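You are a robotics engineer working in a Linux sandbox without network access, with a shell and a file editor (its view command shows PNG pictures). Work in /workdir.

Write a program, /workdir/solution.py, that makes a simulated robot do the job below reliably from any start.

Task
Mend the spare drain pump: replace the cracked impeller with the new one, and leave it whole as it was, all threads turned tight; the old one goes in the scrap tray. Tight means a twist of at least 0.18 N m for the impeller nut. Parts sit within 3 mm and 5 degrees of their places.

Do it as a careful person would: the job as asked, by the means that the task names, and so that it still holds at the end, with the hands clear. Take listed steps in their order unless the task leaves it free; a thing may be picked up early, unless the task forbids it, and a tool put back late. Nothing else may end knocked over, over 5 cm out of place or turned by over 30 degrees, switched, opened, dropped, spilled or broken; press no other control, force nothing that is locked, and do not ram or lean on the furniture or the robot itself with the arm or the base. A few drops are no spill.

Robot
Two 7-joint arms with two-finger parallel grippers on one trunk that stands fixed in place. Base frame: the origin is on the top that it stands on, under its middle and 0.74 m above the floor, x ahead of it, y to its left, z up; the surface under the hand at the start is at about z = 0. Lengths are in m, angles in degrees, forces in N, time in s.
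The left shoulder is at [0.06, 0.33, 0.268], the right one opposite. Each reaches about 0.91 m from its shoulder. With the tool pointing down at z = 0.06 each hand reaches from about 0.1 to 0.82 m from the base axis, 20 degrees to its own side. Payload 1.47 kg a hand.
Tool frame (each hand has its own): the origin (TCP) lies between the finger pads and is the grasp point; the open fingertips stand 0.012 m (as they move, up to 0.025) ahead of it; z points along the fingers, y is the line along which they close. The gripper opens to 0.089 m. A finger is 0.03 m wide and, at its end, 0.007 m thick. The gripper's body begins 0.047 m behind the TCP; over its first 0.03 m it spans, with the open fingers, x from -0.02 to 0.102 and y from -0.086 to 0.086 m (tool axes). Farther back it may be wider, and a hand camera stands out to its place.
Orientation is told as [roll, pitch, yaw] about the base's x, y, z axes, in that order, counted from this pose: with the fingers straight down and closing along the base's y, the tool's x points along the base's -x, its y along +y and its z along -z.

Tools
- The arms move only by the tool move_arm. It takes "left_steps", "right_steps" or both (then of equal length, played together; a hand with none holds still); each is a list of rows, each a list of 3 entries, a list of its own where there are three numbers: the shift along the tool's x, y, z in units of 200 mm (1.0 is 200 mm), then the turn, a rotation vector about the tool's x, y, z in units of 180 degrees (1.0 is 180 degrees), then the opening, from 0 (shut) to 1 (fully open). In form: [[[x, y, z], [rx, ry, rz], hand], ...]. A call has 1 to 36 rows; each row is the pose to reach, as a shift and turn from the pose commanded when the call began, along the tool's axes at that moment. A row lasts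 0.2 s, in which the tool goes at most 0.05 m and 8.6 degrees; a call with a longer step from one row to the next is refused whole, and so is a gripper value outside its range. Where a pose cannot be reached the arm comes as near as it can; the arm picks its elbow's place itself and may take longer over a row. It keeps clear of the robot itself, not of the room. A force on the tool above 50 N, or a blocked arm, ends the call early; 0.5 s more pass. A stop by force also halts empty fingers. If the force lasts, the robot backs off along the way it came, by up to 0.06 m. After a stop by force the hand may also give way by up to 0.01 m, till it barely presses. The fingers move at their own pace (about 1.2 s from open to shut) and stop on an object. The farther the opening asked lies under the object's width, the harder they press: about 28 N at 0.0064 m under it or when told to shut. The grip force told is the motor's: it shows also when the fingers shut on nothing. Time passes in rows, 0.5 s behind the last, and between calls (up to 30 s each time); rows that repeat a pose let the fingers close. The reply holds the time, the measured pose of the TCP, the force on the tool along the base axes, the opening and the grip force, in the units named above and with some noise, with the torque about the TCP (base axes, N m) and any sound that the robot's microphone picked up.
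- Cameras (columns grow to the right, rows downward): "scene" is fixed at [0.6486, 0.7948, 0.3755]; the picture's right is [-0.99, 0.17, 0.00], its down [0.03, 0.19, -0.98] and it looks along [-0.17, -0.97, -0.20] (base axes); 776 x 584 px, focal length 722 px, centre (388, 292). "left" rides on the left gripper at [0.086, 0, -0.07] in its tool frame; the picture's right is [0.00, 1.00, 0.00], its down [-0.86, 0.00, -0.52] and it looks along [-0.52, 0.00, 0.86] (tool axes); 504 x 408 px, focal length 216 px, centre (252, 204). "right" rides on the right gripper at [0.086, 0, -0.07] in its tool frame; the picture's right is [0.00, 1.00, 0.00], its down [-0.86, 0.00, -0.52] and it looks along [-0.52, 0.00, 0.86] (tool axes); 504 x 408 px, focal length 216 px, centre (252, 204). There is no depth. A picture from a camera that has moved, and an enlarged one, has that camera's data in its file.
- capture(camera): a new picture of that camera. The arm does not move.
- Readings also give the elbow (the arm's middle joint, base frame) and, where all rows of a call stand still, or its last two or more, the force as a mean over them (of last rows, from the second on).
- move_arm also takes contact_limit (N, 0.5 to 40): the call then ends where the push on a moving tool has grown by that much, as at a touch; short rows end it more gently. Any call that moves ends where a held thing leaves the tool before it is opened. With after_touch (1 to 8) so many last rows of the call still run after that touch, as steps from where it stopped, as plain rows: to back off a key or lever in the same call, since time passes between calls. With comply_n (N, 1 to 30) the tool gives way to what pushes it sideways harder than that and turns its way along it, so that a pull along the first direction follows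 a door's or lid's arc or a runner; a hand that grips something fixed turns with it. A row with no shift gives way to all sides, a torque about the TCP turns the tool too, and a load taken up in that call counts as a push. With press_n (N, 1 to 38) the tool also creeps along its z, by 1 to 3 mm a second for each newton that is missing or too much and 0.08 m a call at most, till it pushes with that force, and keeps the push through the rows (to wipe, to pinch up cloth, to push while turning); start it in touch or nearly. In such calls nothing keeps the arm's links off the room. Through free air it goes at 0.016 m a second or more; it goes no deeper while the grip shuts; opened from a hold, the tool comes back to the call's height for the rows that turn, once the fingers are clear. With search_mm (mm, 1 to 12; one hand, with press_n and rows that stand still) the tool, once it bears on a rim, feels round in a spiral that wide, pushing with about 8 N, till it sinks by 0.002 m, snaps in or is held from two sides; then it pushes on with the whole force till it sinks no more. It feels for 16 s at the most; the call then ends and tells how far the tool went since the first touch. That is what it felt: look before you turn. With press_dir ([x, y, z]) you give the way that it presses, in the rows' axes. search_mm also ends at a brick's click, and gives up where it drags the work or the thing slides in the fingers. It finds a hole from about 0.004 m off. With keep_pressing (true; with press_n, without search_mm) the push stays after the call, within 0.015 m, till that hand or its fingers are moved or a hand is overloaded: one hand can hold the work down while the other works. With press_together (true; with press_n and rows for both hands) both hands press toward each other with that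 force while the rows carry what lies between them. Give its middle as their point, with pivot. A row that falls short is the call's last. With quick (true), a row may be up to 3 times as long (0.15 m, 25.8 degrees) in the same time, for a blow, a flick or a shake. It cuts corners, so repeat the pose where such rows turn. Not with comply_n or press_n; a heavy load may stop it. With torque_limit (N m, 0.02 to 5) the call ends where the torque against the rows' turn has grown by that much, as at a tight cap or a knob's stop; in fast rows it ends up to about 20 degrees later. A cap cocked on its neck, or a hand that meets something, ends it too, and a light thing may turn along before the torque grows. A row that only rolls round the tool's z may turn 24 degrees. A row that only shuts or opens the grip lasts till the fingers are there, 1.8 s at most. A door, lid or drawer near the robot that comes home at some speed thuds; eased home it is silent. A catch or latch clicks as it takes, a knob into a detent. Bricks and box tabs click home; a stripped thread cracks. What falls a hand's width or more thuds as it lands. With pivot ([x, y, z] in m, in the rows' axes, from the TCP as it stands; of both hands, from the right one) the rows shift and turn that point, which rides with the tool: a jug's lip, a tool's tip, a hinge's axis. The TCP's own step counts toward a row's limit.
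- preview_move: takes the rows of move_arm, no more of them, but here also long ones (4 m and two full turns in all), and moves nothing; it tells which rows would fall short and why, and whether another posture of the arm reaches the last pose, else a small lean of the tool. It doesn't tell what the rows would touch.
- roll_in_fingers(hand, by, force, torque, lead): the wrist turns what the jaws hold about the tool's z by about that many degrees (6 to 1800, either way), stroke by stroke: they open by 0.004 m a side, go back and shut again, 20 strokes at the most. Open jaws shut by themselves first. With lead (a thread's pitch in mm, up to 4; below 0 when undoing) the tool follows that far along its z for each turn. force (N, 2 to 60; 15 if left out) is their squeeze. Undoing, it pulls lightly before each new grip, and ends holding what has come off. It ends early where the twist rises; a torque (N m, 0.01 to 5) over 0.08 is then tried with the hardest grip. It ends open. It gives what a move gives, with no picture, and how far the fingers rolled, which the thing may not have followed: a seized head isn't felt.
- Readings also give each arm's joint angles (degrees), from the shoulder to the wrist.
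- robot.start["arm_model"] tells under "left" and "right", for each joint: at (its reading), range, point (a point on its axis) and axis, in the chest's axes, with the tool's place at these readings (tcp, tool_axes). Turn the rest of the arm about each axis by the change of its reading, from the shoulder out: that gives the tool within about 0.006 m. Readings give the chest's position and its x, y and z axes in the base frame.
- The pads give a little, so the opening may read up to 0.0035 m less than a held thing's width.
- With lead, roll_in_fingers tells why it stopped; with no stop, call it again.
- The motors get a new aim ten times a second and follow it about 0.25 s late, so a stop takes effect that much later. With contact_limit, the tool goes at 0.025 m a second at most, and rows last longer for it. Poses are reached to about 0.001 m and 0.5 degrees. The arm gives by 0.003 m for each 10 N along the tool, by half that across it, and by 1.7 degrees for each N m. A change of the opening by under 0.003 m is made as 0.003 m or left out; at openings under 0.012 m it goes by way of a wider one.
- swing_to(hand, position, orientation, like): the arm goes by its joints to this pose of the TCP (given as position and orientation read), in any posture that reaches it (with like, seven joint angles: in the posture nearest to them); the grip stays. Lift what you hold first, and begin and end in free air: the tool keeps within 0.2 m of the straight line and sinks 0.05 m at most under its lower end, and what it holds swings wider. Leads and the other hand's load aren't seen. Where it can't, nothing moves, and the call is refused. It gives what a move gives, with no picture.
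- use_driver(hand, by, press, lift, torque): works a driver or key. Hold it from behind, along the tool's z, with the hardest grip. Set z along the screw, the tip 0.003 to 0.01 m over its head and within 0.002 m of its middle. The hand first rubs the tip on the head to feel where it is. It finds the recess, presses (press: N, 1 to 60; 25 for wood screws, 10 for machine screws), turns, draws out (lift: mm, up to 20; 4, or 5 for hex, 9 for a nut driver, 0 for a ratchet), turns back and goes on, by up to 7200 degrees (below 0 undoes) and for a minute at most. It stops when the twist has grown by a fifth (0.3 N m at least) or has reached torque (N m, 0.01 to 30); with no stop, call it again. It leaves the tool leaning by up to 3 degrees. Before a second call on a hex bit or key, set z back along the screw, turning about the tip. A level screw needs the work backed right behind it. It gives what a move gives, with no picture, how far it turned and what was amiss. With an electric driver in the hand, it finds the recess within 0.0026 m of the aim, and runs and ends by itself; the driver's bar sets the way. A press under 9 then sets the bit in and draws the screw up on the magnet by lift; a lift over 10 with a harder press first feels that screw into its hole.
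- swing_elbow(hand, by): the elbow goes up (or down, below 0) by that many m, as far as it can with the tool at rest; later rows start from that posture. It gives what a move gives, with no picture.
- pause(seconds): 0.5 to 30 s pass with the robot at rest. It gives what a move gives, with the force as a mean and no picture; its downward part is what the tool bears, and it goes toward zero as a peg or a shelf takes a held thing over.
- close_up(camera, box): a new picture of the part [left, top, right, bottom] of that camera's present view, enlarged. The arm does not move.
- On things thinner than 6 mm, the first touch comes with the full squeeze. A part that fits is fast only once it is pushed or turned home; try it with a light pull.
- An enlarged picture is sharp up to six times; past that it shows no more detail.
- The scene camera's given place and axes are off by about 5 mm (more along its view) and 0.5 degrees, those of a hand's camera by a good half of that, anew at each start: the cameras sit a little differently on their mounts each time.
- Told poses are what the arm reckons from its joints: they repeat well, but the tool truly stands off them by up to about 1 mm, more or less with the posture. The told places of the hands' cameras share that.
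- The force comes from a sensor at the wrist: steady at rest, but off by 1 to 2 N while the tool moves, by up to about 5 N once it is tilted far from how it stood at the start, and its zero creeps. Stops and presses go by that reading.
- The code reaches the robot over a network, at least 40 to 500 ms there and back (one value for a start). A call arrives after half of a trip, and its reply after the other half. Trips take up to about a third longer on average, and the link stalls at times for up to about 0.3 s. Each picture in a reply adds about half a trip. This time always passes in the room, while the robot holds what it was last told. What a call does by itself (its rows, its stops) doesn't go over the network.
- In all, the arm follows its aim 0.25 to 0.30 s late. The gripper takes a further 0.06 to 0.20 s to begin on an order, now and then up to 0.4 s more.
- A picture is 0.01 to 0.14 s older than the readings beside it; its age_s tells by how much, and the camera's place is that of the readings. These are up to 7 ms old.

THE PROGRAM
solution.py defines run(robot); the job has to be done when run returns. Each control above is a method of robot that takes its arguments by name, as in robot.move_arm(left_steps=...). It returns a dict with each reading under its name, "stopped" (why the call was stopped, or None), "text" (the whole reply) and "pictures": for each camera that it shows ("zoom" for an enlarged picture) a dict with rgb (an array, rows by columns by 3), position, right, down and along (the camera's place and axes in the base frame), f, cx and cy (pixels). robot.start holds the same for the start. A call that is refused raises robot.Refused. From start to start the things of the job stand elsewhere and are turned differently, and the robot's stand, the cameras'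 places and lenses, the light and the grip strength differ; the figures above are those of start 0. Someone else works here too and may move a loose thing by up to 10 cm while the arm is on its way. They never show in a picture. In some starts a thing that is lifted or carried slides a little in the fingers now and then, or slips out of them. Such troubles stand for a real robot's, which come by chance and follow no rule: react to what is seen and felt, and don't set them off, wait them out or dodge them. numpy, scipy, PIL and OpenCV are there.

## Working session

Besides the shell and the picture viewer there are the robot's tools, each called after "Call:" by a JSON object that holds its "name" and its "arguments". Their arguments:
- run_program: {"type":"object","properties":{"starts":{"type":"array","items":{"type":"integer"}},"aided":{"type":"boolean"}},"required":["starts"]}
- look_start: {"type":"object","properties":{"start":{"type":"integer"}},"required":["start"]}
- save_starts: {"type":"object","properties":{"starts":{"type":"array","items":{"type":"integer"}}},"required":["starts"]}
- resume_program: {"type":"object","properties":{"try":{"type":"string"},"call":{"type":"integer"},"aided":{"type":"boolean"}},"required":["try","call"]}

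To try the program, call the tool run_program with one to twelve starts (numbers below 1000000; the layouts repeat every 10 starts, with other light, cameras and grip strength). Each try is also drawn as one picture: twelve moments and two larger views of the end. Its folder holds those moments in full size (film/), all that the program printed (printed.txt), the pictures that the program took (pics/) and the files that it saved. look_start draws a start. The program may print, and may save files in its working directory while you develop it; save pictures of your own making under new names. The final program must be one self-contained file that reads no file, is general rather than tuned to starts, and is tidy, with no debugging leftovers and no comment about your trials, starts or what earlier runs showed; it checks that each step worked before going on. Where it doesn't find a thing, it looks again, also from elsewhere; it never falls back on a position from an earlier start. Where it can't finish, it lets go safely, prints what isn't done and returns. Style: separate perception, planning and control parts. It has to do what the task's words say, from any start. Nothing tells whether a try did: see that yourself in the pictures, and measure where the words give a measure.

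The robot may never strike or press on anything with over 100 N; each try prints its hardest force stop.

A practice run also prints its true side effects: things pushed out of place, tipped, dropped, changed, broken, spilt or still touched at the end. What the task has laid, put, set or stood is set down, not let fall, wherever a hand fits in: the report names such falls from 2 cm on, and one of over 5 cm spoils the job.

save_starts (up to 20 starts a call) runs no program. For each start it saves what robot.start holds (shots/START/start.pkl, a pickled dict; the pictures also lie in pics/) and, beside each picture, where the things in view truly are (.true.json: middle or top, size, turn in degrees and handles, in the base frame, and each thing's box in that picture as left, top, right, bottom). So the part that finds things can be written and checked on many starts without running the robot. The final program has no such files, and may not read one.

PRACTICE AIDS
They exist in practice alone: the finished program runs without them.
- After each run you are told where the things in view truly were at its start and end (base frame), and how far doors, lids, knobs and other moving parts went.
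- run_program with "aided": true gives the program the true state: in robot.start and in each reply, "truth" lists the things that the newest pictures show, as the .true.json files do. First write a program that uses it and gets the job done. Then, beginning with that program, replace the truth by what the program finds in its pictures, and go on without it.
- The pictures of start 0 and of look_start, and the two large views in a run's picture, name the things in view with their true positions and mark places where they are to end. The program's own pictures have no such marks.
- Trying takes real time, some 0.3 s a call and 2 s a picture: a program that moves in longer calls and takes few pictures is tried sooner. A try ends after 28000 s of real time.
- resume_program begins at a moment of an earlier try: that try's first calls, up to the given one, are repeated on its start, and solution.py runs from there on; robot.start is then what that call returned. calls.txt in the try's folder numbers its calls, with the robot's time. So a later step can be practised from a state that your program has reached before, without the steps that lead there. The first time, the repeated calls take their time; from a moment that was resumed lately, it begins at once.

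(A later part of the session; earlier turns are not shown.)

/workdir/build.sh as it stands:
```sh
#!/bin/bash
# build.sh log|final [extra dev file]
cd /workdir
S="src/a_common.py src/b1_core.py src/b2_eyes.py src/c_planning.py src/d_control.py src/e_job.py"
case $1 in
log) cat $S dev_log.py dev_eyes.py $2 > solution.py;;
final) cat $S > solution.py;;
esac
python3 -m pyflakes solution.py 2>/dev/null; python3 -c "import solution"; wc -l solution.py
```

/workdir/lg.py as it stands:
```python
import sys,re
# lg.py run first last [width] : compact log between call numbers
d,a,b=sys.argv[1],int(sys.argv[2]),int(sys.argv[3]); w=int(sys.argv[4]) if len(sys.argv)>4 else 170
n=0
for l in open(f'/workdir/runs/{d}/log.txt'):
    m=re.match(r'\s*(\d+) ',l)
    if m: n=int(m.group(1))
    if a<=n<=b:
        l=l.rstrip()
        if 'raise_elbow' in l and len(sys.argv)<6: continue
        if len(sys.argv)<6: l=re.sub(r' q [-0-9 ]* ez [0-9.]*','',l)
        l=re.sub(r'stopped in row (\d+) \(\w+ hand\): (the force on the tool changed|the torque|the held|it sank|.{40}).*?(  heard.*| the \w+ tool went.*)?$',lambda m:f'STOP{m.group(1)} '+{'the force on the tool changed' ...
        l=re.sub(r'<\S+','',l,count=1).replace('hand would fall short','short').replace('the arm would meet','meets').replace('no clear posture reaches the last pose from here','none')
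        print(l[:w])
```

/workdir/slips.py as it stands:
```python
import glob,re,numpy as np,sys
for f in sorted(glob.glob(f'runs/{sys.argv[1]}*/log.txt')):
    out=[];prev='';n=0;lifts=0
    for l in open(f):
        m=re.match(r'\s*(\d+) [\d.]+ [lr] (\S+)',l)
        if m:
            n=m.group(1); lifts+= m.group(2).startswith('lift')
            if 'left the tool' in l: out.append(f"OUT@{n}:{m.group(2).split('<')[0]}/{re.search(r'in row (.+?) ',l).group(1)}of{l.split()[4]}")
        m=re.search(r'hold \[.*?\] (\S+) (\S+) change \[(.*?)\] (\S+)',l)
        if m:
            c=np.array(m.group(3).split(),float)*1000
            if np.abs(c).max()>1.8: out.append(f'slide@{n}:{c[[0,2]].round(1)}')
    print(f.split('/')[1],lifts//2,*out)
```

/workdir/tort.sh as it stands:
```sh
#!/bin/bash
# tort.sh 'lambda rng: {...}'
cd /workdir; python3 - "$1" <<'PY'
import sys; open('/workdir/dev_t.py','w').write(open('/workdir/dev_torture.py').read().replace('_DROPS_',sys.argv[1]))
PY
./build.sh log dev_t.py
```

```bash
cd /workdir && python3 lg.py 032_start56 200 300 150 | cut -c1-150 | grep -v "regrip\| grip \| lift " | head -100
```

```text
      hold [0.0004 0.     0.0269] -181.6 0.0 change [ 0.0004  0.     -0.0011] 0.0 [np.float64(0.89)] err [-0.9 -0.6  0.8] 90.2 tilt 0
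206 456.9 l travel 16 p 0.49 0.1146 0.2036 o 0.0 0.0 -146.7 F -0.5 0.3 0.0 Tz 0.0 w 0.0 g 20.0 | STOP4 LEFT
207 459.5 l check_grip 2 p 0.4901 0.1146 0.2442 o 0.0 0.1 -146.7 F -0.3 0.2 0.4 Tz 0.0 w 0.0887 g 0.0 |
Trouble: the impeller nut slipped from the fingers.
      suspects impeller nut [0.54  0.08  0.003 0.   ] [ 0.112 -0.504  0.003  0.   ] [ 0.064 -0.58   0.003  0.   ] true None
      measure upturned nut [ 0.5406  0.0773  0.     31.8165] 0.81 true None
211 468.4 l travel 12 p 0.5639 0.1065 0.0822 o 0.0 -28.0 -127.8 F -0.8 0.2 -0.6 Tz 0.06 w 0.0887 g 0.1 |
      measure upturned nut [ 0.5392  0.0759  0.     31.8142] 0.87 true None
219 490.7 l travel 23 p 0.5227 0.15 0.0724 o 0.2 44.2 92.8 F -1.7 0.4 -2.0 Tz 0.21 w 0.0257 g 27.6 |
220 492.9 l set_down 2 p 0.525 0.1091 0.0463 o 0.3 44.1 92.9 F -1.8 0.8 -1.9 Tz 0.21 w 0.0257 g 27.7 |
221 495.1 l lower 7 contact=4 p 0.5251 0.1082 0.0288 o 0.2 44.1 92.9 F -1.5 0.5 -1.1 Tz 0.2 w 0.0257 g 27.4 | STOP6 touch
222 497.4 l release 3 p 0.5221 0.1505 0.0716 o 0.1 44.0 92.9 F -1.5 0.4 -1.5 Tz 0.19 w 0.0477 g 0.0 |
224 506.0 l travel 28 p 0.5254 0.0901 0.0912 o 0.1 -0.1 -87.4 F -0.2 0.5 0.2 Tz 0.01 w 0.0887 g 0.0 |
      measure nut on its side [ 0.5265  0.0919  0.     89.326 ] 0.82 err [-0.5 -2.1  0. ] -179.7 tilt 90
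233 527.6 l travel 17 p 0.5396 0.1353 0.091 o -0.1 0.3 157.6 F 0.0 0.1 -0.3 Tz 0.0 w 0.0251 g 28.0 |
234 528.9 l set_down 1 p 0.5397 0.1345 0.0491 o 0.0 -0.1 157.8 F -0.2 0.3 -0.6 Tz -0.01 w 0.0251 g 27.8 |
235 531.4 l lower 8 contact=4 p 0.5405 0.1347 0.0315 o 0.0 -0.1 157.9 F 0.1 0.2 0.6 Tz 0.0 w 0.0251 g 27.9 | STOP8 touch
236 533.3 l release 3 p 0.54 0.1347 0.0907 o 0.0 -0.1 157.9 F -0.4 0.6 0.2 Tz 0.01 w 0.048 g 0.2 |
238 537.5 l travel 8 p 0.5167 0.1466 0.0916 o 0.0 20.2 154.7 F -0.7 0.3 -0.1 Tz 0.02 w 0.0887 g 0.2 |
      measure nut on its side [  0.5413   0.1339   0.     338.0272] 0.77 err [-1.7  0.9  0. ] -180.0 tilt 90
246 555.0 l travel 7 p 0.5702 0.1381 0.0888 o -0.1 -21.9 159.2 F 0.0 0.0 0.2 Tz 0.0 w 0.0251 g 27.6 |
247 556.4 l set_down 1 p 0.5496 0.1468 0.0509 o -0.1 -22.1 159.7 F 0.3 0.0 0.1 Tz 0.0 w 0.0251 g 28.3 |
248 558.6 l lower 7 contact=4 p 0.5503 0.1461 0.0341 o -0.1 -22.1 159.7 F -0.2 0.0 1.4 Tz 0.0 w 0.0251 g 27.9 | STOP6 touch
249 561.0 l release 3 p 0.5709 0.1376 0.0896 o -0.1 -22.1 159.6 F 0.5 -0.3 1.1 Tz 0.0 w 0.0484 g 0.1 |
251 565.3 l travel 8 p 0.5153 0.16 0.091 o 0.2 20.0 159.4 F -0.5 0.3 -0.3 Tz 0.01 w 0.0883 g 0.1 |
      measure impeller nut [  0.5589   0.146    0.     339.443 ] 0.93 err [-0.1 -0.  -0.5] 123.4 tilt 0
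254 573.9 l travel 6 p 0.5593 0.146 0.0875 o -0.1 0.0 159.6 F -0.1 0.0 0.3 Tz 0.01 w 0.0883 g 0.1 |
      measure impeller nut [  0.5582   0.1458   0.     339.4404] 0.95 err [-0.8 -0.2 -0.5] 123.4 tilt 0
      hold [ 0.0005 -0.      0.0262] 179.7 0.0 change [ 0.0005  0.     -0.0018] -0.0 [np.float64(0.87)] err [-0.1 -0.3  0.9] 123.6 tilt 0
263 594.1 l travel 14 p 0.1296 0.0801 0.2179 o -0.2 0.0 -134.3 F -0.3 0.0 0.0 Tz 0.01 w 0.0257 g 27.5 |
      hold [ 0.0003 -0.      0.0267] 179.7 0.0 change [-0.0002  0.      0.0005] -0.0 [np.float64(0.86)] err [-0.1 -0.1  1.5] 127.3 tilt 1
266 597.7 l bring 1 p 0.1296 0.08 0.1946 o 0.0 0.0 -134.4 F 0.1 0.2 0.1 Tz 0.01 w 0.0257 g 28.6 |
267 600.6 l lower 11 contact=4 p 0.1298 0.0798 0.1834 o 0.0 0.0 -134.4 F 0.3 0.1 0.7 Tz 0.02 w 0.0257 g 28.8 | STOP9 touch
268 608.1 l start_nut 33 torque_=0.2 p 0.1302 0.0799 0.1827 o -0.1 -0.1 -14.3 F -0.8 1.4 3.6 Tz 0.03 w 0.0257 g 27.8 |
269 609.3 l is_nut_held_down 1 p 0.1302 0.08 0.1827 o -0.1 -0.1 -14.3 F 0.7 -3.5 -6.1 Tz 0.02 w 0.0257 g 27.5 |
271 618.3 l run_down_nut 12 torque_=0.2 p 0.1303 0.0799 0.1773 o 0.1 -0.1 -14.5 F -0.7 1.8 3.1 Tz 0.03 w 0.0257 g 28.6 |
273 627.0 l run_down_nut 12 torque_=0.2 p 0.13 0.0798 0.1775 o 0.1 0.1 -14.6 F -1.5 2.1 3.4 Tz 0.03 w 0.0257 g 27.6 |
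275 635.5 l run_down_nut 12 torque_=0.2 p 0.13 0.0799 0.1775 o -0.1 -0.2 -14.6 F -1.3 1.4 3.7 Tz 0.03 w 0.0257 g 27.9 |
277 644.1 l run_down_nut 12 torque_=0.2 p 0.1302 0.0798 0.1772 o -0.1 0.2 -14.7 F 0.4 0.1 2.4 Tz 0.03 w 0.0257 g 28.0 |
279 652.2 l run_down_nut 12 torque_=0.2 p 0.1297 0.0799 0.1773 o -0.1 -0.2 -14.4 F -0.7 -0.1 3.4 Tz -0.02 w 0.0257 g 27.7 |
281 660.8 l run_down_nut 12 torque_=0.2 p 0.1295 0.08 0.177 o -0.2 -0.2 -14.6 F -0.4 0.2 3.8 Tz 0.0 w 0.0257 g 27.9 |
283 669.9 l run_down_nut 12 torque_=0.2 p 0.1297 0.0801 0.1776 o -0.1 -0.2 -14.4 F 0.9 1.2 2.8 Tz 0.03 w 0.0251 g 27.9 |
285 678.6 l run_down_nut 12 torque_=0.2 p 0.1302 0.0801 0.1774 o 0.0 0.1 -7.7 F -0.4 -0.4 0.8 Tz -0.16 w 0.0251 g 28.4 | STOP12 torque
286 680.2 l tighten_nut 3 p 0.1298 0.0802 0.1774 o -0.1 0.1 -9.8 F -0.4 -0.1 0.2 Tz 0.4 w 0.0257 g 27.6 |
287 682.4 l release 3 p 0.1295 0.0803 0.238 o -0.2 0.1 -10.6 F -0.3 0.0 0.6 Tz 0.0 w 0.0484 g 0.1 |
      measure impeller nut [  0.1301   0.08     0.149  179.9894] 0.88 err [ 0.1  0.  -0.5] -99.0 tilt 0
=== fit_plate call 288 t 682.4
290 692.0 l travel 33 p 0.374 0.3315 0.0921 o 0.0 0.1 -179.7 F -0.2 0.1 0.1 Tz 0.01 w 0.0883 g 0.0 |
      measure inlet plate [  0.3756   0.3299   0.     290.2058] 0.9 err [ 0.1 -0.4 -0.5] 0.2 tilt 0
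      hold [ 0.0004 -0.      0.0314] 109.7 0.0 change [ 0.0004  0.     -0.0007] -0.5 [np.float64(0.86)] err [ 0.4 -0.2  1.4] -1.0 tilt 0
299 709.6 l travel 20 p 0.129 0.0801 0.2236 o 0.0 0.0 70.4 F -0.3 0.1 -0.5 Tz 0.01 w 0.0428 g 26.4 |
      hold [ 0.0001 -0.      0.032 ] 106.7 0.0 change [-0.0002  0.      0.0005] -3.0 [np.float64(0.76)] err [-1.5  0.1  1.1] -0.9 tilt 0
```

```bash
cd /workdir && ./tort.sh 'lambda rng: {PLATE:(int(rng.integers(1,3)),rng.uniform(.08,.2)), NEW_IMPELLER:(1,rng.uniform(.07,.2))}'
```

```text
1976 solution.py
```

Call:
{"name": "run_program", "arguments": {"starts": [50,60,51,54], "aided": true}}

```text
start 50: the program ran to its end; ended at 2447 s after 661 calls; force stops 0; side effects: none; picture: runs/033_start50/film.png
truly, at the start (base frame, m): new impeller middle [0.531, 0.046, 0.012], turned -113.0 degrees; inlet plate middle [0.424, -0.13, 0.155], turned 90.0 degrees; pump strainer middle [0.42, -0.13, 0.168], turned 90.0 degrees; scrap tray inside top [0.374, 0.104, 0.004], turned 99.0 degrees; drain pump leaflet middle [0.177, 0.009, 0.133], turned 90.0 degrees; scrap tray middle [0.374, 0.104, 0.014], turned 99.0 degrees
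truly, at the end (base frame, m): new impeller middle [0.441, 0.021, -0.005], turned 93.0 degrees; inlet plate middle [0.573, -0.408, 0.013], turned 53.0 degrees; impeller nut middle [0.585, -0.136, 0.008], turned 67.0 degrees; pump strainer middle [0.419, -0.345, 0.024], turned 58.0 degrees; cracked impeller middle [0.365, 0.103, 0.016], turned 109.0 degrees; scrap tray inside top [0.359, 0.102, 0.004], turned 92.0 degrees; drain pump leaflet middle [0.177, 0.009, 0.133], turned 90.0 degrees; small green t-shirt middle [0.374, 0.634, 0.002], its own corners (two of the hem, then the upper outer ends) [[0.624, 0.497, 0.002], [0.584, 0.828, 0.002], [0.229, 0.871, 0.003], [0.291, 0.37, 0.003]], the middle of its top edge [0.173, 0.609, 0.002], 100% lying open
sight_strainer 15 !! plan {'inlet plate': (2, 0.18222152693698523), 'new impeller': (1, 0.15990329864174024)}
fit_impeller 133 !! drop new impeller d 0.17 z 0.23
fit_impeller 137 Trouble: the new impeller slipped from the fingers.
fit_impeller 191 Trouble: the new impeller is nowhere to be seen.
withdraw 661 Not done: fit the new impeller; tighten the nut; put back the inlet plate; put back the strainer.

start 60: the program ran to its end; ended at 587 s after 281 calls; force stops 0; side effects: none; picture: runs/033_start60/film.png
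truly, at the start (base frame, m): new impeller middle [0.531, 0.046, 0.012], turned -113.0 degrees; inlet plate middle [0.424, -0.13, 0.155], turned 90.0 degrees; pump strainer middle [0.42, -0.13, 0.168], turned 90.0 degrees; scrap tray inside top [0.374, 0.104, 0.004], turned 99.0 degrees; drain pump leaflet middle [0.177, 0.009, 0.133], turned 90.0 degrees; scrap tray middle [0.374, 0.104, 0.014], turned 99.0 degrees
truly, at the end (base frame, m): new impeller middle [0.42, -0.13, 0.137], turned 89.0 degrees; inlet plate middle [0.424, -0.13, 0.155], turned 92.0 degrees; pump strainer middle [0.42, -0.13, 0.168], turned 90.0 degrees; cracked impeller middle [0.373, 0.104, 0.016], turned 115.0 degrees; scrap tray inside top [0.373, 0.104, 0.004], turned 99.0 degrees; drain pump leaflet middle [0.177, 0.009, 0.133], turned 90.0 degrees
sight_strainer 15 !! plan {'inlet plate': (2, 0.14068122938344138), 'new impeller': (1, 0.17714452752212212)}
fit_impeller 133 !! drop new impeller d 0.17 z 0.23
fit_impeller 137 Trouble: the new impeller slipped from the fingers.
fit_plate 220 !! drop inlet plate d 0.15 z 0.22
fit_plate 224 Trouble: the inlet plate slipped from the fingers.
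withdraw 281 The pump is mended.

start 51: the program ran to its end; ended at 484 s after 226 calls; force stops 0; side effects: pm impeller on the floor; picture: runs/033_start51/film.png
truly, at the start (base frame, m): new impeller middle [0.05, -0.121, 0.012], turned -70.0 degrees; pump strainer middle [0.13, 0.08, 0.168], turned -90.0 degrees; scrap tray inside top [0.23, -0.119, 0.004], turned -82.0 degrees; drain pump leaflet middle [0.452, -0.12, 0.133], turned -97.0 degrees
truly, at the end (base frame, m): inlet plate middle [0.506, 0.213, 0.013], turned -131.0 degrees; impeller nut middle [0.299, 0.061, 0.008], turned -63.0 degrees; pump strainer middle [0.329, 0.21, 0.024], turned -40.0 degrees; cracked impeller middle [0.23, -0.119, 0.016], turned -55.0 degrees; scrap tray inside top [0.23, -0.119, 0.004], turned -82.0 degrees
sight_strainer 15 !! plan {'inlet plate': (1, 0.16842319229520608), 'new impeller': (1, 0.14580467105288136)}
plate_off 68 !! drop inlet plate d 0.17 z 0.21
plate_off 72 Trouble: the inlet plate slipped from the fingers.
fit_impeller 168 !! drop new impeller d 0.14 z 0.25
fit_impeller 172 Trouble: the new impeller slipped from the fingers.
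fit_impeller 223 Trouble: no fitting pose is in reach.
withdraw 226 Not done: fit the new impeller; tighten the nut; put back the inlet plate; put back the strainer.

start 54: the program ran to its end; ended at 895 s after 295 calls; force stops 0; side effects: none; picture: runs/033_start54/film.png
truly, at the start (base frame, m): new impeller middle [0.003, -0.203, 0.012], turned 77.0 degrees; inlet plate middle [0.126, 0.03, 0.155], turned -90.0 degrees; pump strainer middle [0.13, 0.03, 0.168], turned -90.0 degrees; scrap tray inside top [0.205, -0.215, 0.004], turned -105.0 degrees; drain pump leaflet middle [0.433, -0.209, 0.133], turned -85.0 degrees
truly, at the end (base frame, m): pump strainer middle [0.331, 0.121, 0.024], turned -51.0 degrees; cracked impeller middle [0.205, -0.214, 0.016], turned -87.0 degrees; scrap tray inside top [0.205, -0.215, 0.004], turned -105.0 degrees; wall stud middle [0.776, 0.267, 0.007], turned 90.0 degrees; wall stud middle [0.678, 0.272, 0.007], turned 90.0 degrees; wall stud middle [0.874, 0.232, 0.007], turned 90.0 degrees; wall stud middle [0.678, 0.239, -0.031], turned 90.0 degrees; wall stud middle [0.874, 0.236, -0.031], turned 90.0 degrees
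sight_strainer 15 !! plan {'inlet plate': (1, 0.08246161325468965), 'new impeller': (1, 0.16445858002221503)}
plate_off 66 !! drop inlet plate d 0.09 z 0.21
plate_off 70 Trouble: the inlet plate slipped from the fingers.
fit_impeller 153 !! drop new impeller d 0.16 z 0.23
fit_impeller 157 Trouble: the new impeller slipped from the fingers.
fit_impeller 233 Trouble: the new impeller is nowhere to be seen.
withdraw 295 Not done: fit the new impeller; tighten the nut; put back the inlet plate; put back the strainer.
```

```bash
cd /workdir; ls runs | tail -5; python3 lg.py 033_start50 128 200 200 | cut -c1-200 | head -90
```

```text
032_start58
033_start50
033_start51
033_start54
033_start60
129 242.3 r grip 3 p 0.5315 0.0482 0.0648 o 0.0 -0.1 -141.4 F -0.3 -0.1 0.4 Tz 0.01 w 0.0484 g 0.1 |
130 244.5 r grip 7 contact=5 p 0.532 0.0477 0.0408 o 0.0 -0.1 -141.4 F -0.1 -0.2 0.2 Tz 0.0 w 0.0484 g 0.1 |
131 246.0 r grip 1 p 0.532 0.0478 0.0411 o 0.0 -0.1 -141.4 F -0.3 -0.2 0.5 Tz 0.0 w 0.0272 g 28.0 |
132 247.6 r lift 4 p 0.532 0.0476 0.0569 o 0.0 -0.1 -141.4 F -0.1 -0.1 -0.4 Tz 0.0 w 0.0272 g 28.1 |
133 248.6 r lift 1 p 0.5318 0.0476 0.0809 o 0.0 -0.1 -141.4 F -0.2 -0.2 -0.3 Tz 0.01 w 0.0272 g 27.6 |
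      hold [0.0001 0.     0.0401] 117.8 0.0 change [ 0.0001  0.     -0.0008] -0.3 [np.float64(0.67)] err [0.8 1.6 0.8] -0.6 tilt 0
!! drop new impeller d 0.17 z 0.23
136 252.2 r travel 11 p 0.4202 -0.13 0.2314 o 0.3 0.3 -117.6 F 0.5 -0.2 -0.1 Tz 0.0 w 0.056 g 0.1 |
137 253.9 r check_grip 2 p 0.4205 -0.1291 0.2726 o 0.2 0.2 -117.6 F -0.2 -0.2 0.6 Tz -0.01 w 0.0888 g 0.1 |
Trouble: the new impeller slipped from the fingers.
      suspects new impeller [ 0.6165 -0.4846  0.0036 -0.1864] [ 0.6483 -0.5374  0.0034  0.1287] [ 0.6368 -0.5095  0.0035 39.3524] true ([0.582, 0.189, -0.005], 86)
      measure upturned new impeller [ 0.6321 -0.4904  0.0289 18.2041 -0.9797  0.3281] 0.3 err [  53.2 -674.2   45.9] -44.8 tilt 86
      measure upturned new impeller [  0.6437  -0.5316   0.     -85.5791] 0.3 err [  82.7 -690.6   17. ] 32.4 tilt 86
      measure upturned new impeller [ 0.6383 -0.5223  0.0116 -9.1562 -9.0443  5.9232] 0.35 err [ 101.6 -649.4   28.4] -69.2 tilt 86
143 276.8 r travel 7 p 0.4206 -0.1298 0.2997 o -0.2 0.0 -150.9 F 0.0 0.0 0.2 Tz 0.01 w 0.0888 g 0.0 |
      suspects new impeller [-0.0159 -0.4863  0.0028 -0.0337] [ 0.1215 -0.2182  0.003  40.7935] [ 0.0555 -0.5146  0.0025  0.0398] true ([0.506, 0.09, -0.005], 86)
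      measure upturned new impeller [-0.0212 -0.4927  0.      5.6249] 0.27 err [-523.2 -577.7   17. ] -51.4 tilt 86
      measure new impeller [  0.1257  -0.208    0.028  -80.9358  -0.628   -0.3795] 0.34 err [-354.4 -268.8   45. ] 43.1 tilt 86
      measure new impeller [  0.0601  -0.5134   0.     -81.949 ] 0.25 err [-399.9 -544.4   17. ] 60.1 tilt 86
149 300.7 r travel 8 p 0.4204 -0.1298 0.2996 o -0.2 0.0 -30.7 F 0.1 0.1 0.1 Tz 0.0 w 0.0888 g 0.1 |
      suspects new impeller [ 0.6068 -0.4377  0.0029  0.5702] [ 0.4486 -0.5416  0.0036 -0.0056] [ 0.2373 -0.1685  0.0028  0.0001] true ([0.441, 0.021, -0.005], 85)
      measure upturned new impeller [  0.6016  -0.425    0.     -44.6056] 0.28 err [ 160.6 -446.    17. ] -47.6 tilt 85
      measure upturned new impeller [  0.4484  -0.5433   0.     -53.3284] 0.26 err [   7.4 -564.3   17. ] -56.3 tilt 85
      measure upturned new impeller [  0.2215  -0.1715   0.0036 -30.0028   1.8193  25.2829] 0.43 err [-214.4 -192.9   19.4] -33.0 tilt 85
155 324.3 r travel 14 p 0.4205 -0.1293 0.2994 o 0.0 0.0 88.6 F -0.1 0.1 0.0 Tz 0.01 w 0.0888 g 0.1 |
      suspects new impeller [ 0.3418  0.582   0.0017 -0.0182] [ 0.3311  0.5766  0.0032 -0.018 ] [ 0.3346  0.5544  0.0038 -0.0259] true ([0.441, 0.021, -0.005], 85)
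      measure upturned new impeller [  0.3957   0.1392  -0.0017 -30.7556  13.1454 -22.3402] 0.33 err [-49.8 115.6  14.1] -33.8 tilt 85
      measure upturned new impeller [  0.2275  -0.1515   0.0263 -22.505   -0.1981  -0.9672] 0.43 err [-213.7 -172.5   43.3] -25.5 tilt 85
      measure upturned new impeller [ 0.3114  0.1366  0.004  23.2337] 0.32 err [-129.6  115.6   21. ] 20.2 tilt 85
161 345.4 r travel 8 p 0.4209 -0.129 0.38 o 0.1 0.2 -150.3 F -0.1 0.1 0.4 Tz 0.01 w 0.0888 g 0.0 |
      suspects new impeller [-0.0324 -0.4962  0.0033  0.0071] [-0.02   -0.2771  0.0031 50.6632] [-0.0309 -0.2925  0.0027 19.4501] true ([0.441, 0.021, -0.005], 85)
      measure upturned new impeller [ -0.0032  -0.4933   0.     -89.7864] 0.3 err [-444.2 -514.3   17. ] 87.2 tilt 85
      measure upturned new impeller [-0.0185 -0.2745  0.0118 -9.5779  3.1744 -7.0973] 0.38 err [-460.9 -296.2   28.7] -12.6 tilt 85
      measure upturned new impeller [-0.0325 -0.2802  0.001   2.6858 -0.1058 -6.1636] 0.39 err [-474.8 -301.2   17.9] -0.3 tilt 85
167 368.6 r travel 8 p 0.421 -0.1288 0.3798 o -0.1 0.1 -31.0 F -0.2 0.3 0.3 Tz 0.01 w 0.0888 g 0.2 |
      suspects new impeller [ 0.5465 -0.4937  0.0029  0.0001] [ 0.4649 -0.529   0.0025 -0.0504] [ 0.4599 -0.5109  0.0034 50.9633] true ([0.441, 0.021, -0.005], 85)
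      measure upturned new impeller [  0.5463  -0.4822   0.0302 -69.8804 -11.7216   0.0215] 0.34 err [ 105.3 -500.7   47. ] -72.9 tilt 85
      measure upturned new impeller [  0.4729  -0.5081   0.     -66.5924] 0.28 err [  31.9 -529.1   17. ] -69.6 tilt 85
      measure upturned new impeller [ 0.4589 -0.5175  0.0153 50.0969  0.047   0.8204] 0.27 err [  18.  -538.5   32.3] 47.1 tilt 85
173 389.2 r travel 14 p 0.4204 -0.1296 0.3802 o 0.0 -0.1 88.7 F 0.0 0.2 0.2 Tz 0.01 w 0.0888 g 0.1 |
      suspects new impeller [ 0.3437  0.5857  0.0031 -0.0348] [ 0.33    0.5863  0.0035 -0.0277] [0.335  0.5645 0.0041 0.0136] true ([0.441, 0.021, -0.005], 85)
      measure upturned new impeller [  0.3946   0.1286   0.0112  59.982   13.1552 -21.2453] 0.31 err [-50.7 104.9  27.1] 57.0 tilt 85
      measure new impeller [ 0.3056  0.1517  0.004  37.9045] 0.28 err [-135.4  130.7   21. ] 34.9 tilt 85
      measure upturned new impeller [  0.3118   0.1449   0.0007  29.742  -21.9555 -14.2399] 0.36 err [-132.1  128.3   16.5] 26.7 tilt 85
179 410.4 r travel 19 p 0.3395 -0.1506 0.3998 o 0.1 0.1 -147.1 F 0.0 0.0 0.3 Tz 0.01 w 0.0888 g 0.0 |
      suspects new impeller [ 0.2408 -0.166   0.003   0.0001] [-0.0514 -0.2013  0.0033 -0.0021] [-0.1191 -0.2322  0.0031 10.0998] true ([0.441, 0.021, -0.005], 85)
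      measure upturned new impeller [  0.2354  -0.1507   0.0196 -20.1474  18.1794 -17.0942] 0.44 err [-209.1 -175.4   35.5] -23.1 tilt 85
      measure upturned new impeller [ -0.0226  -0.2009   0.0257  39.9135 -14.0439  24.5812] 0.35 err [-458.6 -219.1   41.3] 36.9 tilt 85
      measure upturned new impeller [ -0.1211  -0.2299   0.0109 -79.9068 -13.2889 -22.8604] 0.37 err [-566.7 -248.2   26.6] -82.9 tilt 85
185 431.5 r travel 8 p 0.3397 -0.1499 0.3999 o -0.1 -0.2 -27.0 F -0.5 -0.1 0.4 Tz 0.01 w 0.0888 g 0.2 |
      suspects new impeller [ 0.4614 -0.5284  0.003  22.5698] [ 0.3923  0.1379  0.0034 49.9683] [0.333  0.0681 0.0032 0.1376] true ([0.441, 0.021, -0.005], 85)
      measure new impeller [ 0.4758 -0.5181  0.0282 34.8792 -1.0349 -0.269 ] 0.28 err [  34.7 -538.9   45.2] 31.9 tilt 85
      measure upturned new impeller [ 0.3761  0.1227  0.0227 58.7782  0.733  -0.5888] 0.32 err [-65.1 101.5  39.7] 55.8 tilt 85
      measure upturned new impeller [ 0.333   0.0623  0.004  58.221 ] 0.32 err [-108.    41.3   21. ] 55.2 tilt 85
191 454.6 r travel 14 p 0.3399 -0.1498 0.4002 o 0.1 0.2 92.6 F -0.2 0.2 0.6 Tz 0.01 w 0.0888 g 0.0 |
      suspects new impeller [ 0.3387  0.5884  0.0031 -0.0169] [ 0.3251  0.5886  0.0032 -0.0248] [-0.0996  0.2739  0.0029 19.5342] true ([0.441, 0.021, -0.005], 85)
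      measure upturned new impeller [ -0.1038   0.2786   0.     -34.6163] 0.38 err [-544.8  257.6   17. ] -37.6 tilt 85
      measure upturned new impeller [-0.1164  0.1828 -0.0155 79.4954 15.2403 10.2534] 0.35 err [-555.3  158.7    0.8] 76.5 tilt 85
      measure upturned new impeller [-0.0963  0.1218  0.0152 70.4397 21.8709 14.649 ] 0.32 err [-534.3   96.4   31. ] 67.4 tilt 85
Trouble: the new impeller is nowhere to be seen.
      suspects new impeller [0.339  0.5866 0.0034 0.0015] [-0.1003  0.275   0.0026 10.6534] [ 0.3252  0.5885  0.0031 -0.0328] true ([0.441, 0.021, -0.005], 85)
      measure upturned new impeller [ -0.1064   0.2803  -0.     -26.5604] 0.38 err [-547.4  259.3   17. ] -29.6 tilt 85
      measure upturned new impeller [-0.0924  0.1583  0.     -5.1707] 0.35 err [-533.4  137.3   17. ] -8.2 tilt 85
      measure upturned new impeller [-0.1108  0.1324  0.0007 78.6596 21.7919 14.5198] 0.33 err [-548.8  107.    16.5] 75.7 tilt 85
```

View /workdir/runs/033_start50/film.png

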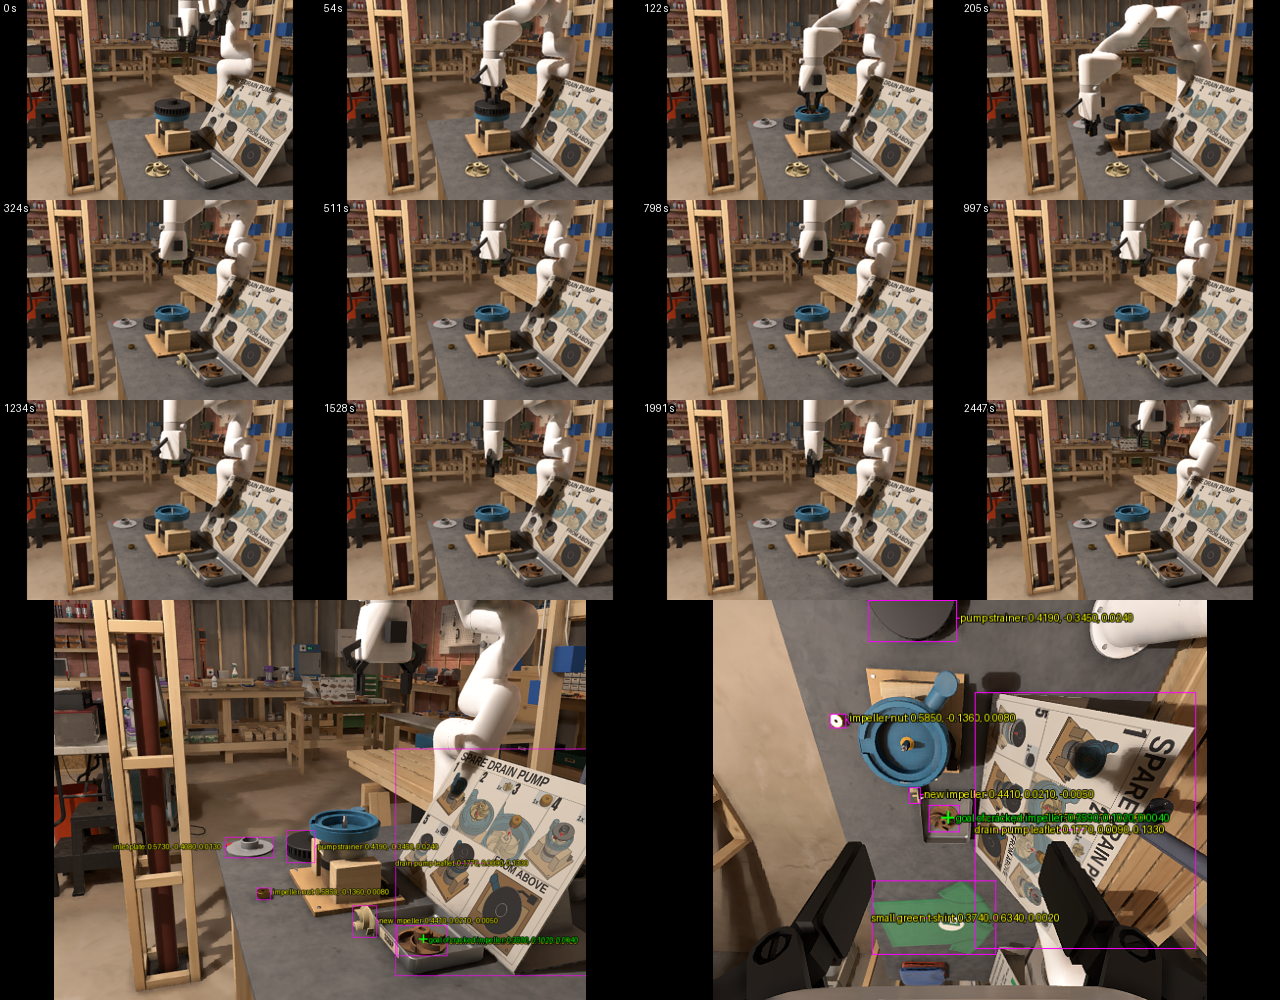

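```bash
cd /workdir && python3 slips.py '0[123]' | cut -c1-190 | tail -60
```

```text
022_start10 8
022_start11 8 OUT@42:travel/7of13
023_start22 9
023_start24 8
023_start25 8
023_start26 8
023_start27 6 OUT@121:travel/8of16
023_start28 8
023_start29 9
023_start30 8
023_start31 9
023_start32 9
023_start33 9
023_start34 9 OUT@213:lift/1of1
024_start35 8 slide@168:[ 0.4 -2.4]
024_start40 8 slide@186:[ 0.7 -1.9]
025_start41 9 slide@140:[ 0.2 -2. ]
025_start42 7 slide@107:[-0.1  2.9] OUT@178:travel/9of16
025_start43 9
025_start44 12 slide@40:[-0.3  6.2] slide@103:[ 2.9 -2.1] OUT@149:lift/1of1 OUT@269:travel/5of30 OUT@283:travel/6of30
025_start45 8 slide@142:[ 0.5 -2.1] slide@201:[0.1 5.2]
025_start46 9 slide@159:[ 0.4 -2.4]
025_start47 8 slide@40:[-0.4  3.7] slide@163:[-0.1  2.1]
025_start48 8 slide@208:[ 2.3 -1.2]
025_start49 9
025_start50 8
026_start51 6
026_start60 3 OUT@35:lift/5of5
027_start52 5
027_start53 6 slide@156:[-2.   2.8]
027_start54 6 slide@188:[ 2.6 -2.2]
027_start55 2
027_start56 6 slide@210:[0.1 4.7]
027_start57 2
027_start58 6
027_start59 8
027_start61 5
027_start62 3 slide@136:[0.6 2.5]
027_start64 5
027_start70 6
028_start53 7 slide@77:[-0.8  7.2] slide@167:[-0.2 -2. ] OUT@202:travel/11of18
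028_start61 12 slide@104:[ 0.5 -2.2]
029_start53 14 slide@122:[ 0.2 -1.9] slide@258:[0.2 1.9] slide@292:[ 0.5 -2.5] OUT@312:lift/1of1
029_start58 44 slide@104:[-0.   3.9] OUT@751:lift/4of4
029_start60 10 OUT@39:travel/11of11 OUT@65:travel/9of11 OUT@95:lift/5of5 slide@108:[ 2.1 -0.6] slide@189:[ 0.6 -2.7]
029_start70 11
030_start55 8
030_start56 5
030_start57 4 OUT@39:lift/1of1
030_start58 14 slide@103:[-3.8  3.1]
031_start55 9 slide@104:[-2.5  2.2] slide@172:[ 0.6 -2.2]
031_start56 5 slide@41:[0.1 5.9]
031_start57 10 slide@107:[ 0.7 -2.5]
031_start58 7 slide@40:[0.1 5.7] OUT@203:travel/4of31
032_start56 17 OUT@206:travel/4of16 slide@335:[0.2 5.1]
032_start58 10 slide@104:[-0.4  2.5]
033_start50 5
033_start51 6
033_start54 6 slide@84:[ 0.9 -1.9]
033_start60 12 slide@147:[ 3.2 -1.8] slide@150:[-2.5  4.7] slide@165:[ 0.7 -2. ] slide@184:[ 1. -2.] slide@234:[2.1 3.4]
```

```bash
cd /workdir && python3 lg.py 033_start51 166 226 190 | cut -c1-190 | head -70; echo; python3 lg.py 033_start54 152 200 190 | cut -c1-190 | head -50
```

```text
166 296.6 l grip 1 p 0.0493 -0.1205 0.0432 o -0.1 -11.9 129.4 F 0.1 0.0 0.3 Tz 0.01 w 0.0272 g 27.5 |
167 297.9 l lift 4 p 0.0494 -0.1217 0.0595 o -0.1 -11.9 129.4 F 0.2 0.2 -0.2 Tz 0.01 w 0.0272 g 28.1 |
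168 298.7 l lift 1 p 0.0525 -0.1246 0.0832 o 0.4 -12.4 129.3 F 0.1 -0.1 0.1 Tz 0.0 w 0.0272 g 27.9 |
      hold [0.0105 0.     0.0405] -109.4 -12.0 change [ 0.0008  0.     -0.0016] 0.2 [np.float64(0.69)] err [ 0.3 -1.   1.4] 0.0 tilt 1
!! drop new impeller d 0.14 z 0.25
171 302.7 l travel 12 p 0.2421 0.11 0.2498 o 0.0 -12.2 155.8 F 0.2 0.0 0.2 Tz 0.0 w 0.056 g 0.1 |  heard: thud, thud
172 304.2 l check_grip 2 p 0.2418 0.1096 0.2904 o 0.0 -12.0 155.7 F 0.4 -0.4 0.5 Tz -0.01 w 0.0887 g 0.1 |
Trouble: the new impeller slipped from the fingers.
      suspects new impeller [ 0.0257  0.5592  0.0024 31.3406] [ 0.0612  0.494   0.0035 39.9765] [ 0.0852  0.4581  0.0029 41.7996] true ([-1.812, -1.629, -0.7], 90)
      measure upturned new impeller [  0.027    0.5535   0.     128.4433] 0.26 err [2532.  2697.5  712. ] 1.4 tilt 90
      measure upturned new impeller [ 0.0618  0.5075  0.0122 26.8913  6.4006 12.2532] 0.29 err [3463.3 3169.2  751.9] -42.1 tilt 0
      measure upturned new impeller [ 0.09    0.441   0.0211  0.388   1.0093 -0.2786] 0.25 err [3488.9 3103.8  761.1] -68.6 tilt 0
178 325.2 l travel 5 p 0.2421 0.109 0.2992 o -0.1 0.2 129.6 F 0.1 0.5 0.2 Tz 0.0 w 0.0887 g 0.0 |
      suspects new impeller [ 0.2168 -0.0817  0.003   0.0308] [0.0637 0.2967 0.0027 0.0172] [ 0.0559  0.462   0.0032 41.5177] true ([-3.399, -2.663, -0.728], 0)
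      measure upturned new impeller [ 0.2287 -0.0949  0.004  96.853 ] 0.24 err [3627.7 2568.1  744. ] 27.9 tilt 0
      measure upturned new impeller [ 0.073   0.2932  0.     40.5495] 0.25 err [3472.  2956.2  740. ] -28.5 tilt 0
      measure new impeller [ 0.0466  0.4835  0.     94.5146] 0.22 err [3445.6 3146.5  740. ] 25.5 tilt 0
184 343.5 l travel 8 p 0.2435 0.1091 0.2998 o 0.1 0.1 -109.9 F 0.2 0.1 0.4 Tz 0.0 w 0.0887 g 0.0 |
      suspects new impeller [ 0.2582 -0.1314  0.0029  0.0008] [ 0.2024 -0.0908  0.0031 -0.0001] [ 0.2082 -0.1368  0.0028  0.0007] true ([-3.399, -2.663, -0.728], 0)
      measure upturned new impeller [ 0.2554 -0.1229  0.0194 77.2673 -2.264   0.7561] 0.34 err [3654.5 2540.6  759.4] 8.3 tilt 0
      measure new impeller [ 0.2202 -0.0941  0.004  69.1935] 0.0 err [3619.2 2568.9  744. ] 0.2 tilt 0
      measure new impeller [ 0.2083 -0.1358  0.0283 12.0328  1.2507 -0.5245] 0.26 err [3607.2 2527.   768.3] -57.0 tilt 0
191 363.5 l travel 14 p 0.2433 0.109 0.2998 o -0.2 0.1 9.5 F 0.2 0.1 0.5 Tz 0.0 w 0.0887 g 0.2 |
      suspects new impeller [ 0.5725  0.0519  0.0033 40.7447] [ 0.5597  0.1022  0.0032 39.7599] [ 0.682   0.1927  0.0031 -0.0019] true ([-3.399, -2.663, -0.728], 0)
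      measure new impeller [ 0.5722  0.0464 -0.0093 85.3641 -1.8234  4.5219] 0.36 err [3972.1 2709.7  730.6] 16.4 tilt 0
      measure upturned new impeller [0.5553 0.1191 0.     5.3127] 0.26 err [3954.3 2782.1  740. ] -63.7 tilt 0
      measure upturned new impeller [ 0.6561  0.1876  0.0393 -3.5049  0.0912 31.1725] 0.65 err [4061.3 2850.6  777.5] -72.5 tilt 0
198 390.4 l travel 30 p 0.6744 0.1888 0.1263 o -0.2 -3.0 -173.4 F -0.2 0.2 0.4 Tz 0.01 w 0.0887 g 0.0 |
      measure upturned new impeller [  0.6483   0.1703   0.026  -86.1833   0.9061   0.1129] 0.29 err [4047.4 2833.1  766. ] 24.8 tilt 0
      suspects new impeller [0.2079 0.2323 0.0031 0.0076] [ 0.1686  0.2489  0.0032 19.9382] [ 0.1969  0.2225  0.0028 -0.0309] true ([-3.399, -2.663, -0.728], 0)
      measure upturned new impeller [ 0.1972  0.2252  0.     35.1011] 0.37 err [3596.2 2888.2  740. ] -33.9 tilt 0
      measure upturned new impeller [ 0.1552  0.2683  0.     13.9914] 0.29 err [3554.2 2931.3  740. ] -55.0 tilt 0
      measure upturned new impeller [  0.1965   0.2219   0.     -77.2478] 0.33 err [3595.5 2884.9  740. ] 33.8 tilt 0
205 414.0 l travel 8 p 0.6561 0.1869 0.3011 o 0.2 -0.2 166.5 F 0.2 0.0 0.6 Tz 0.0 w 0.0887 g 0.1 |
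      suspects new impeller [0.2145 0.2015 0.0028 0.0369] [ 0.0644  0.2007  0.0028 10.0483] [ 0.1807  0.1985  0.0031 19.3232] true ([-3.399, -2.663, -0.728], 0)
      measure upturned new impeller [ 0.2094  0.205   0.     50.6588] 0.25 err [3608.4 2868.   740. ] -18.3 tilt 0
      measure upturned new impeller [ 0.0495  0.1941  0.     -1.5164] 0.2 err [3448.5 2857.1  740. ] -70.5 tilt 0
      measure upturned new impeller [  0.2104   0.2052   0.     -65.3475] 0.26 err [3609.4 2868.2  740. ] 45.7 tilt 0
211 432.0 l travel 8 p 0.6565 0.1876 0.2991 o 0.1 -0.1 -73.7 F 0.0 0.0 0.7 Tz 0.01 w 0.0887 g 0.1 |
      suspects new impeller [ 0.235  -0.1528  0.003   9.8189] [ 0.3111 -0.1459  0.0027 29.0727] [ 0.6893 -0.4501  0.0031  0.0081] true ([-3.399, -2.663, -0.728], 0)
      measure upturned new impeller [  0.2584  -0.159    0.004  -83.6608] 0.39 err [3657.4 2504.   744. ] 27.3 tilt 0
      measure upturned new impeller [  0.2931  -0.1277   0.0274 -81.636    1.2497   0.1887] 0.35 err [3692.1 2535.   767.4] 29.4 tilt 0
      measure upturned new impeller [ 0.676   0.1279  0.0255 78.4962  0.4672  0.1877] 0.16 err [4075.  2790.8  765.5] 9.5 tilt 0
217 451.5 l travel 14 p 0.656 0.187 0.2995 o 0.0 0.2 46.6 F 0.2 0.2 0.6 Tz 0.01 w 0.0887 g 0.0 |
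      suspects new impeller [ 0.6666  0.1175  0.003  -0.0074] [ 0.7698  0.1079  0.0031 -0.0068] [ 0.466   0.4907  0.0028 49.9087] true ([-3.399, -2.663, -0.728], 0)
      measure upturned new impeller [  0.6743   0.1171   0.0208 -25.4932   0.004    0.2829] 0.12 err [4073.4 2780.1  760.8] 85.5 tilt 0
      measure new impeller [ 0.4689  0.4948  0.     44.1604] 0.15 err [3867.9 3157.8  740. ] -24.8 tilt 0
222 467.9 l travel 14 p 0.1308 0.079 0.3795 o -0.2 -0.2 105.8 F 0.1 0.0 0.3 Tz 0.0 w 0.0887 g 0.1 |
      suspects new impeller [-0.1082  0.5315  0.0029 -0.1009] [-0.0185  0.3456  0.0025  0.0827] [-0.0202  0.318   0.0029  1.6889] true ([-3.399, -2.663, -0.728], 0)
      measure upturned new impeller [ -0.0748   0.5075   0.0282 -63.3481 -31.4947 -14.6487] 0.55 err [3321.3 3176.7  766. ] 47.7 tilt 0
Trouble: no fitting pose is in reach.
Trouble: no fitting pose is in reach.
Trouble: no fitting pose is in reach.
Trouble: no fitting pose is in reach.
Trouble: no fitting pose is in reach.
Trouble: no fitting pose is in reach.
Trouble: no fitting pose is in reach.
Trouble: no fitting pose is in reach.
Trouble: no fitting pose is in reach.
=== withdraw call 225 t 469.1
226 484.1 l withdraw 2 p 0.1304 0.0788 0.3995 o -0.2 -0.2 105.8 F 0.0 0.2 0.3 Tz 0.0 w 0.0887 g 0.0 |
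Not done: fit the new impeller; tighten the nut; put back the inlet plate; put back the strainer.

152 301.6 l lift 4 p 0.0039 -0.2029 0.0569 o 0.0 -0.1 -75.6 F -0.1 -0.1 -0.3 Tz 0.0 w 0.0273 g 27.8 |
153 302.7 l lift 1 p 0.0023 -0.2018 0.0804 o 0.0 -0.1 -75.7 F -0.3 -0.2 0.2 Tz 0.0 w 0.0273 g 28.0 |
      hold [ 0.0001 -0.      0.0404] 62.5 0.0 change [ 0.0001  0.     -0.0005] -0.4 [np.float64(0.73)] err [0.3 0.2 0. ] -0.2 tilt 0
!! drop new impeller d 0.16 z 0.23
156 308.6 l travel 21 p 0.1224 -0.0819 0.2327 o -0.1 -0.2 43.6 F -0.2 -0.5 0.0 Tz 0.0 w 0.056 g 0.0 |  heard: thud
157 310.4 l check_grip 2 p 0.1218 -0.0817 0.2721 o 0.0 0.0 43.5 F -0.4 -0.3 -0.2 Tz -0.01 w 0.0887 g 0.0 |
Trouble: the new impeller slipped from the fingers.
      suspects new impeller [ 0.5732  0.4051  0.0027 -0.0064] [-0.0074 -0.011   0.0031 -0.3307] [ 0.5996  0.4343  0.0025 40.6453] true ([0.088, -0.198, -0.007], 89)
      measure upturned new impeller [  0.5799   0.4033   0.     182.6919] 0.37 err [491.9 602.3  19. ] -2.3 tilt 89
      measure upturned new impeller [ -0.      -0.0211   0.0223  95.4211 -31.578    0.2571] 0.42 err [-89.  186.2  39.5] 89.4 tilt 89
      measure upturned new impeller [  0.5798   0.4116   0.     177.3669] 0.36 err [489.8 615.6  19. ] -10.6 tilt 89
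163 335.8 l travel 9 p 0.1222 -0.0822 0.2999 o 0.3 -0.1 98.3 F -0.2 -0.1 0.0 Tz 0.0 w 0.0887 g 0.1 |
      suspects new impeller [-0.0715  0.386   0.0035 -0.6235] [-0.0842  0.4103  0.0027  0.0389] [-0.0635  0.4363  0.0035  0.0884] true ([0.091, -0.206, -0.007], 89)
      measure upturned new impeller [ -0.0881   0.3967   0.0013 186.2381 -12.4261   0.9037] 0.37 err [-178.9  606.2   20.1] -3.8 tilt 89
      measure upturned new impeller [-0.0825  0.3944  0.0096 35.7956 11.7299 -1.0332] 0.34 err [-174.7  601.    28.4] 24.8 tilt 89
      measure upturned new impeller [-0.056   0.4389  0.     55.9006] 0.33 err [-149.   648.9   19. ] 43.9 tilt 89
169 358.0 l travel 8 p 0.122 -0.0818 0.3002 o -0.1 0.1 -141.3 F -0.1 -0.1 0.1 Tz 0.0 w 0.0887 g 0.1 |
      suspects new impeller [ 0.1747 -0.2254  0.0031 -0.0012] [ 0.1924 -0.1743  0.003  -0.    ] [ 0.098 -0.223  0.003  0.292] true ([0.094, -0.213, -0.007], 89)
      measure upturned new impeller [  0.1791  -0.2255   0.004  163.7647] 0.31 err [ 84.1 -12.5  23. ] -30.2 tilt 89
      measure upturned new impeller [  0.186   -0.1656   0.004  116.3258] 0.29 err [90.  49.4 23. ] -79.7 tilt 89
      measure upturned new impeller [  0.0985  -0.2132   0.     103.1883] 0.32 err [ 1.5  3.8 19. ] 86.2 tilt 89
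175 380.9 l travel 14 p 0.122 -0.0819 0.3004 o 0.1 -0.3 -21.8 F -0.3 -0.4 0.1 Tz -0.01 w 0.0887 g 0.0 |
      suspects new impeller [-0.0034 -0.0109  0.0029  0.3438] [ 0.1789 -0.2298  0.0029 -0.0003] [ 0.1059 -0.2284  0.003  20.6688] true ([0.098, -0.219, -0.007], 89)
      measure upturned new impeller [ 0.0027 -0.0118  0.028  35.3703 -0.1189  0.1541] 0.42 err [-95.2 207.2  47. ] 17.4 tilt 89
      measure upturned new impeller [  0.1745  -0.2249   0.0144 143.946    1.0072  -0.2118] 0.3 err [76.4 -4.1 33.4] -53.1 tilt 89
      measure upturned new impeller [ 0.1023 -0.2205  0.0161 19.2252 -1.1858 -1.0923] 0.31 err [ 3.1  1.7 35.1] 2.2 tilt 89
181 404.0 l travel 20 p 0.1297 0.03 0.3796 o 0.3 -0.1 103.4 F -0.3 -0.2 0.1 Tz 0.01 w 0.0887 g 0.0 |
      suspects new impeller [-0.0821  0.4846  0.0037  0.303 ] [-0.1017  0.5389  0.0022 49.6617] [-0.0904  0.5329  0.0035 -0.0798] true ([0.099, -0.225, -0.007], 89)
      measure upturned new impeller [-0.0862  0.487   0.029  39.5062 -0.4648  1.449 ] 0.36 err [-184.9  712.1   48. ] 23.5 tilt 89
      measure new impeller [ -0.1135   0.515    0.     125.5493] 0.35 err [-212.5  742.    19. ] -70.5 tilt 89
      measure upturned new impeller [-0.0975  0.5146  0.0105 32.3793  3.5933  5.1447] 0.39 err [-195.4  741.9   29.4] 16.4 tilt 89
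188 426.8 l travel 8 p 0.1307 0.0295 0.3798 o -0.1 0.2 -136.7 F -0.3 -0.4 0.0 Tz 0.0 w 0.0887 g 0.1 |
      suspects new impeller [ 0.0985 -0.2213  0.0034  0.1278] [ 0.1749 -0.2257  0.0027 -0.0003] [ 0.103  -0.246   0.0029 10.0401] true ([0.1, -0.231, -0.007], 89)
      measure upturned new impeller [  0.0993  -0.2237  -0.0024 107.3854  -1.9215  -4.7694] 0.47 err [-1.7  8.7 16.6] -87.6 tilt 89
      measure upturned new impeller [ 0.1783 -0.2271  0.004  76.8345] 0.38 err [78.3  5.9 23. ] 61.8 tilt 89
      measure upturned new impeller [ 0.098  -0.2248 -0.     96.0599] 0.42 err [-2.  10.2 19. ] 82.1 tilt 89
195 453.6 l travel 14 p 0.1305 0.0296 0.3802 o -0.2 0.2 -17.1 F -0.2 -0.3 0.3 Tz 0.01 w 0.0887 g 0.1 |
      suspects new impeller [ 0.1209 -0.2312  0.003  19.7691] [ 0.1023 -0.2259  0.003   0.2107] [ 0.4733  0.0175  0.0031 -0.0258] true ([0.101, -0.238, -0.007], 89)
      measure upturned new impeller [ 0.1022 -0.2283  0.     13.6961] 0.35 err [ 1.2  9.7 19. ] -0.3 tilt 89
      measure upturned new impeller [  0.0918  -0.2171   0.0193 192.6609   0.7761  -0.3949] 0.35 err [-9.3 22.8 38.3] -0.3 tilt 89
      measure upturned new impeller [ 0.4675  0.0102  0.0142 94.8308  4.6235 10.3764] 0.32 err [368.7 251.2  33. ] 81.8 tilt 89
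```

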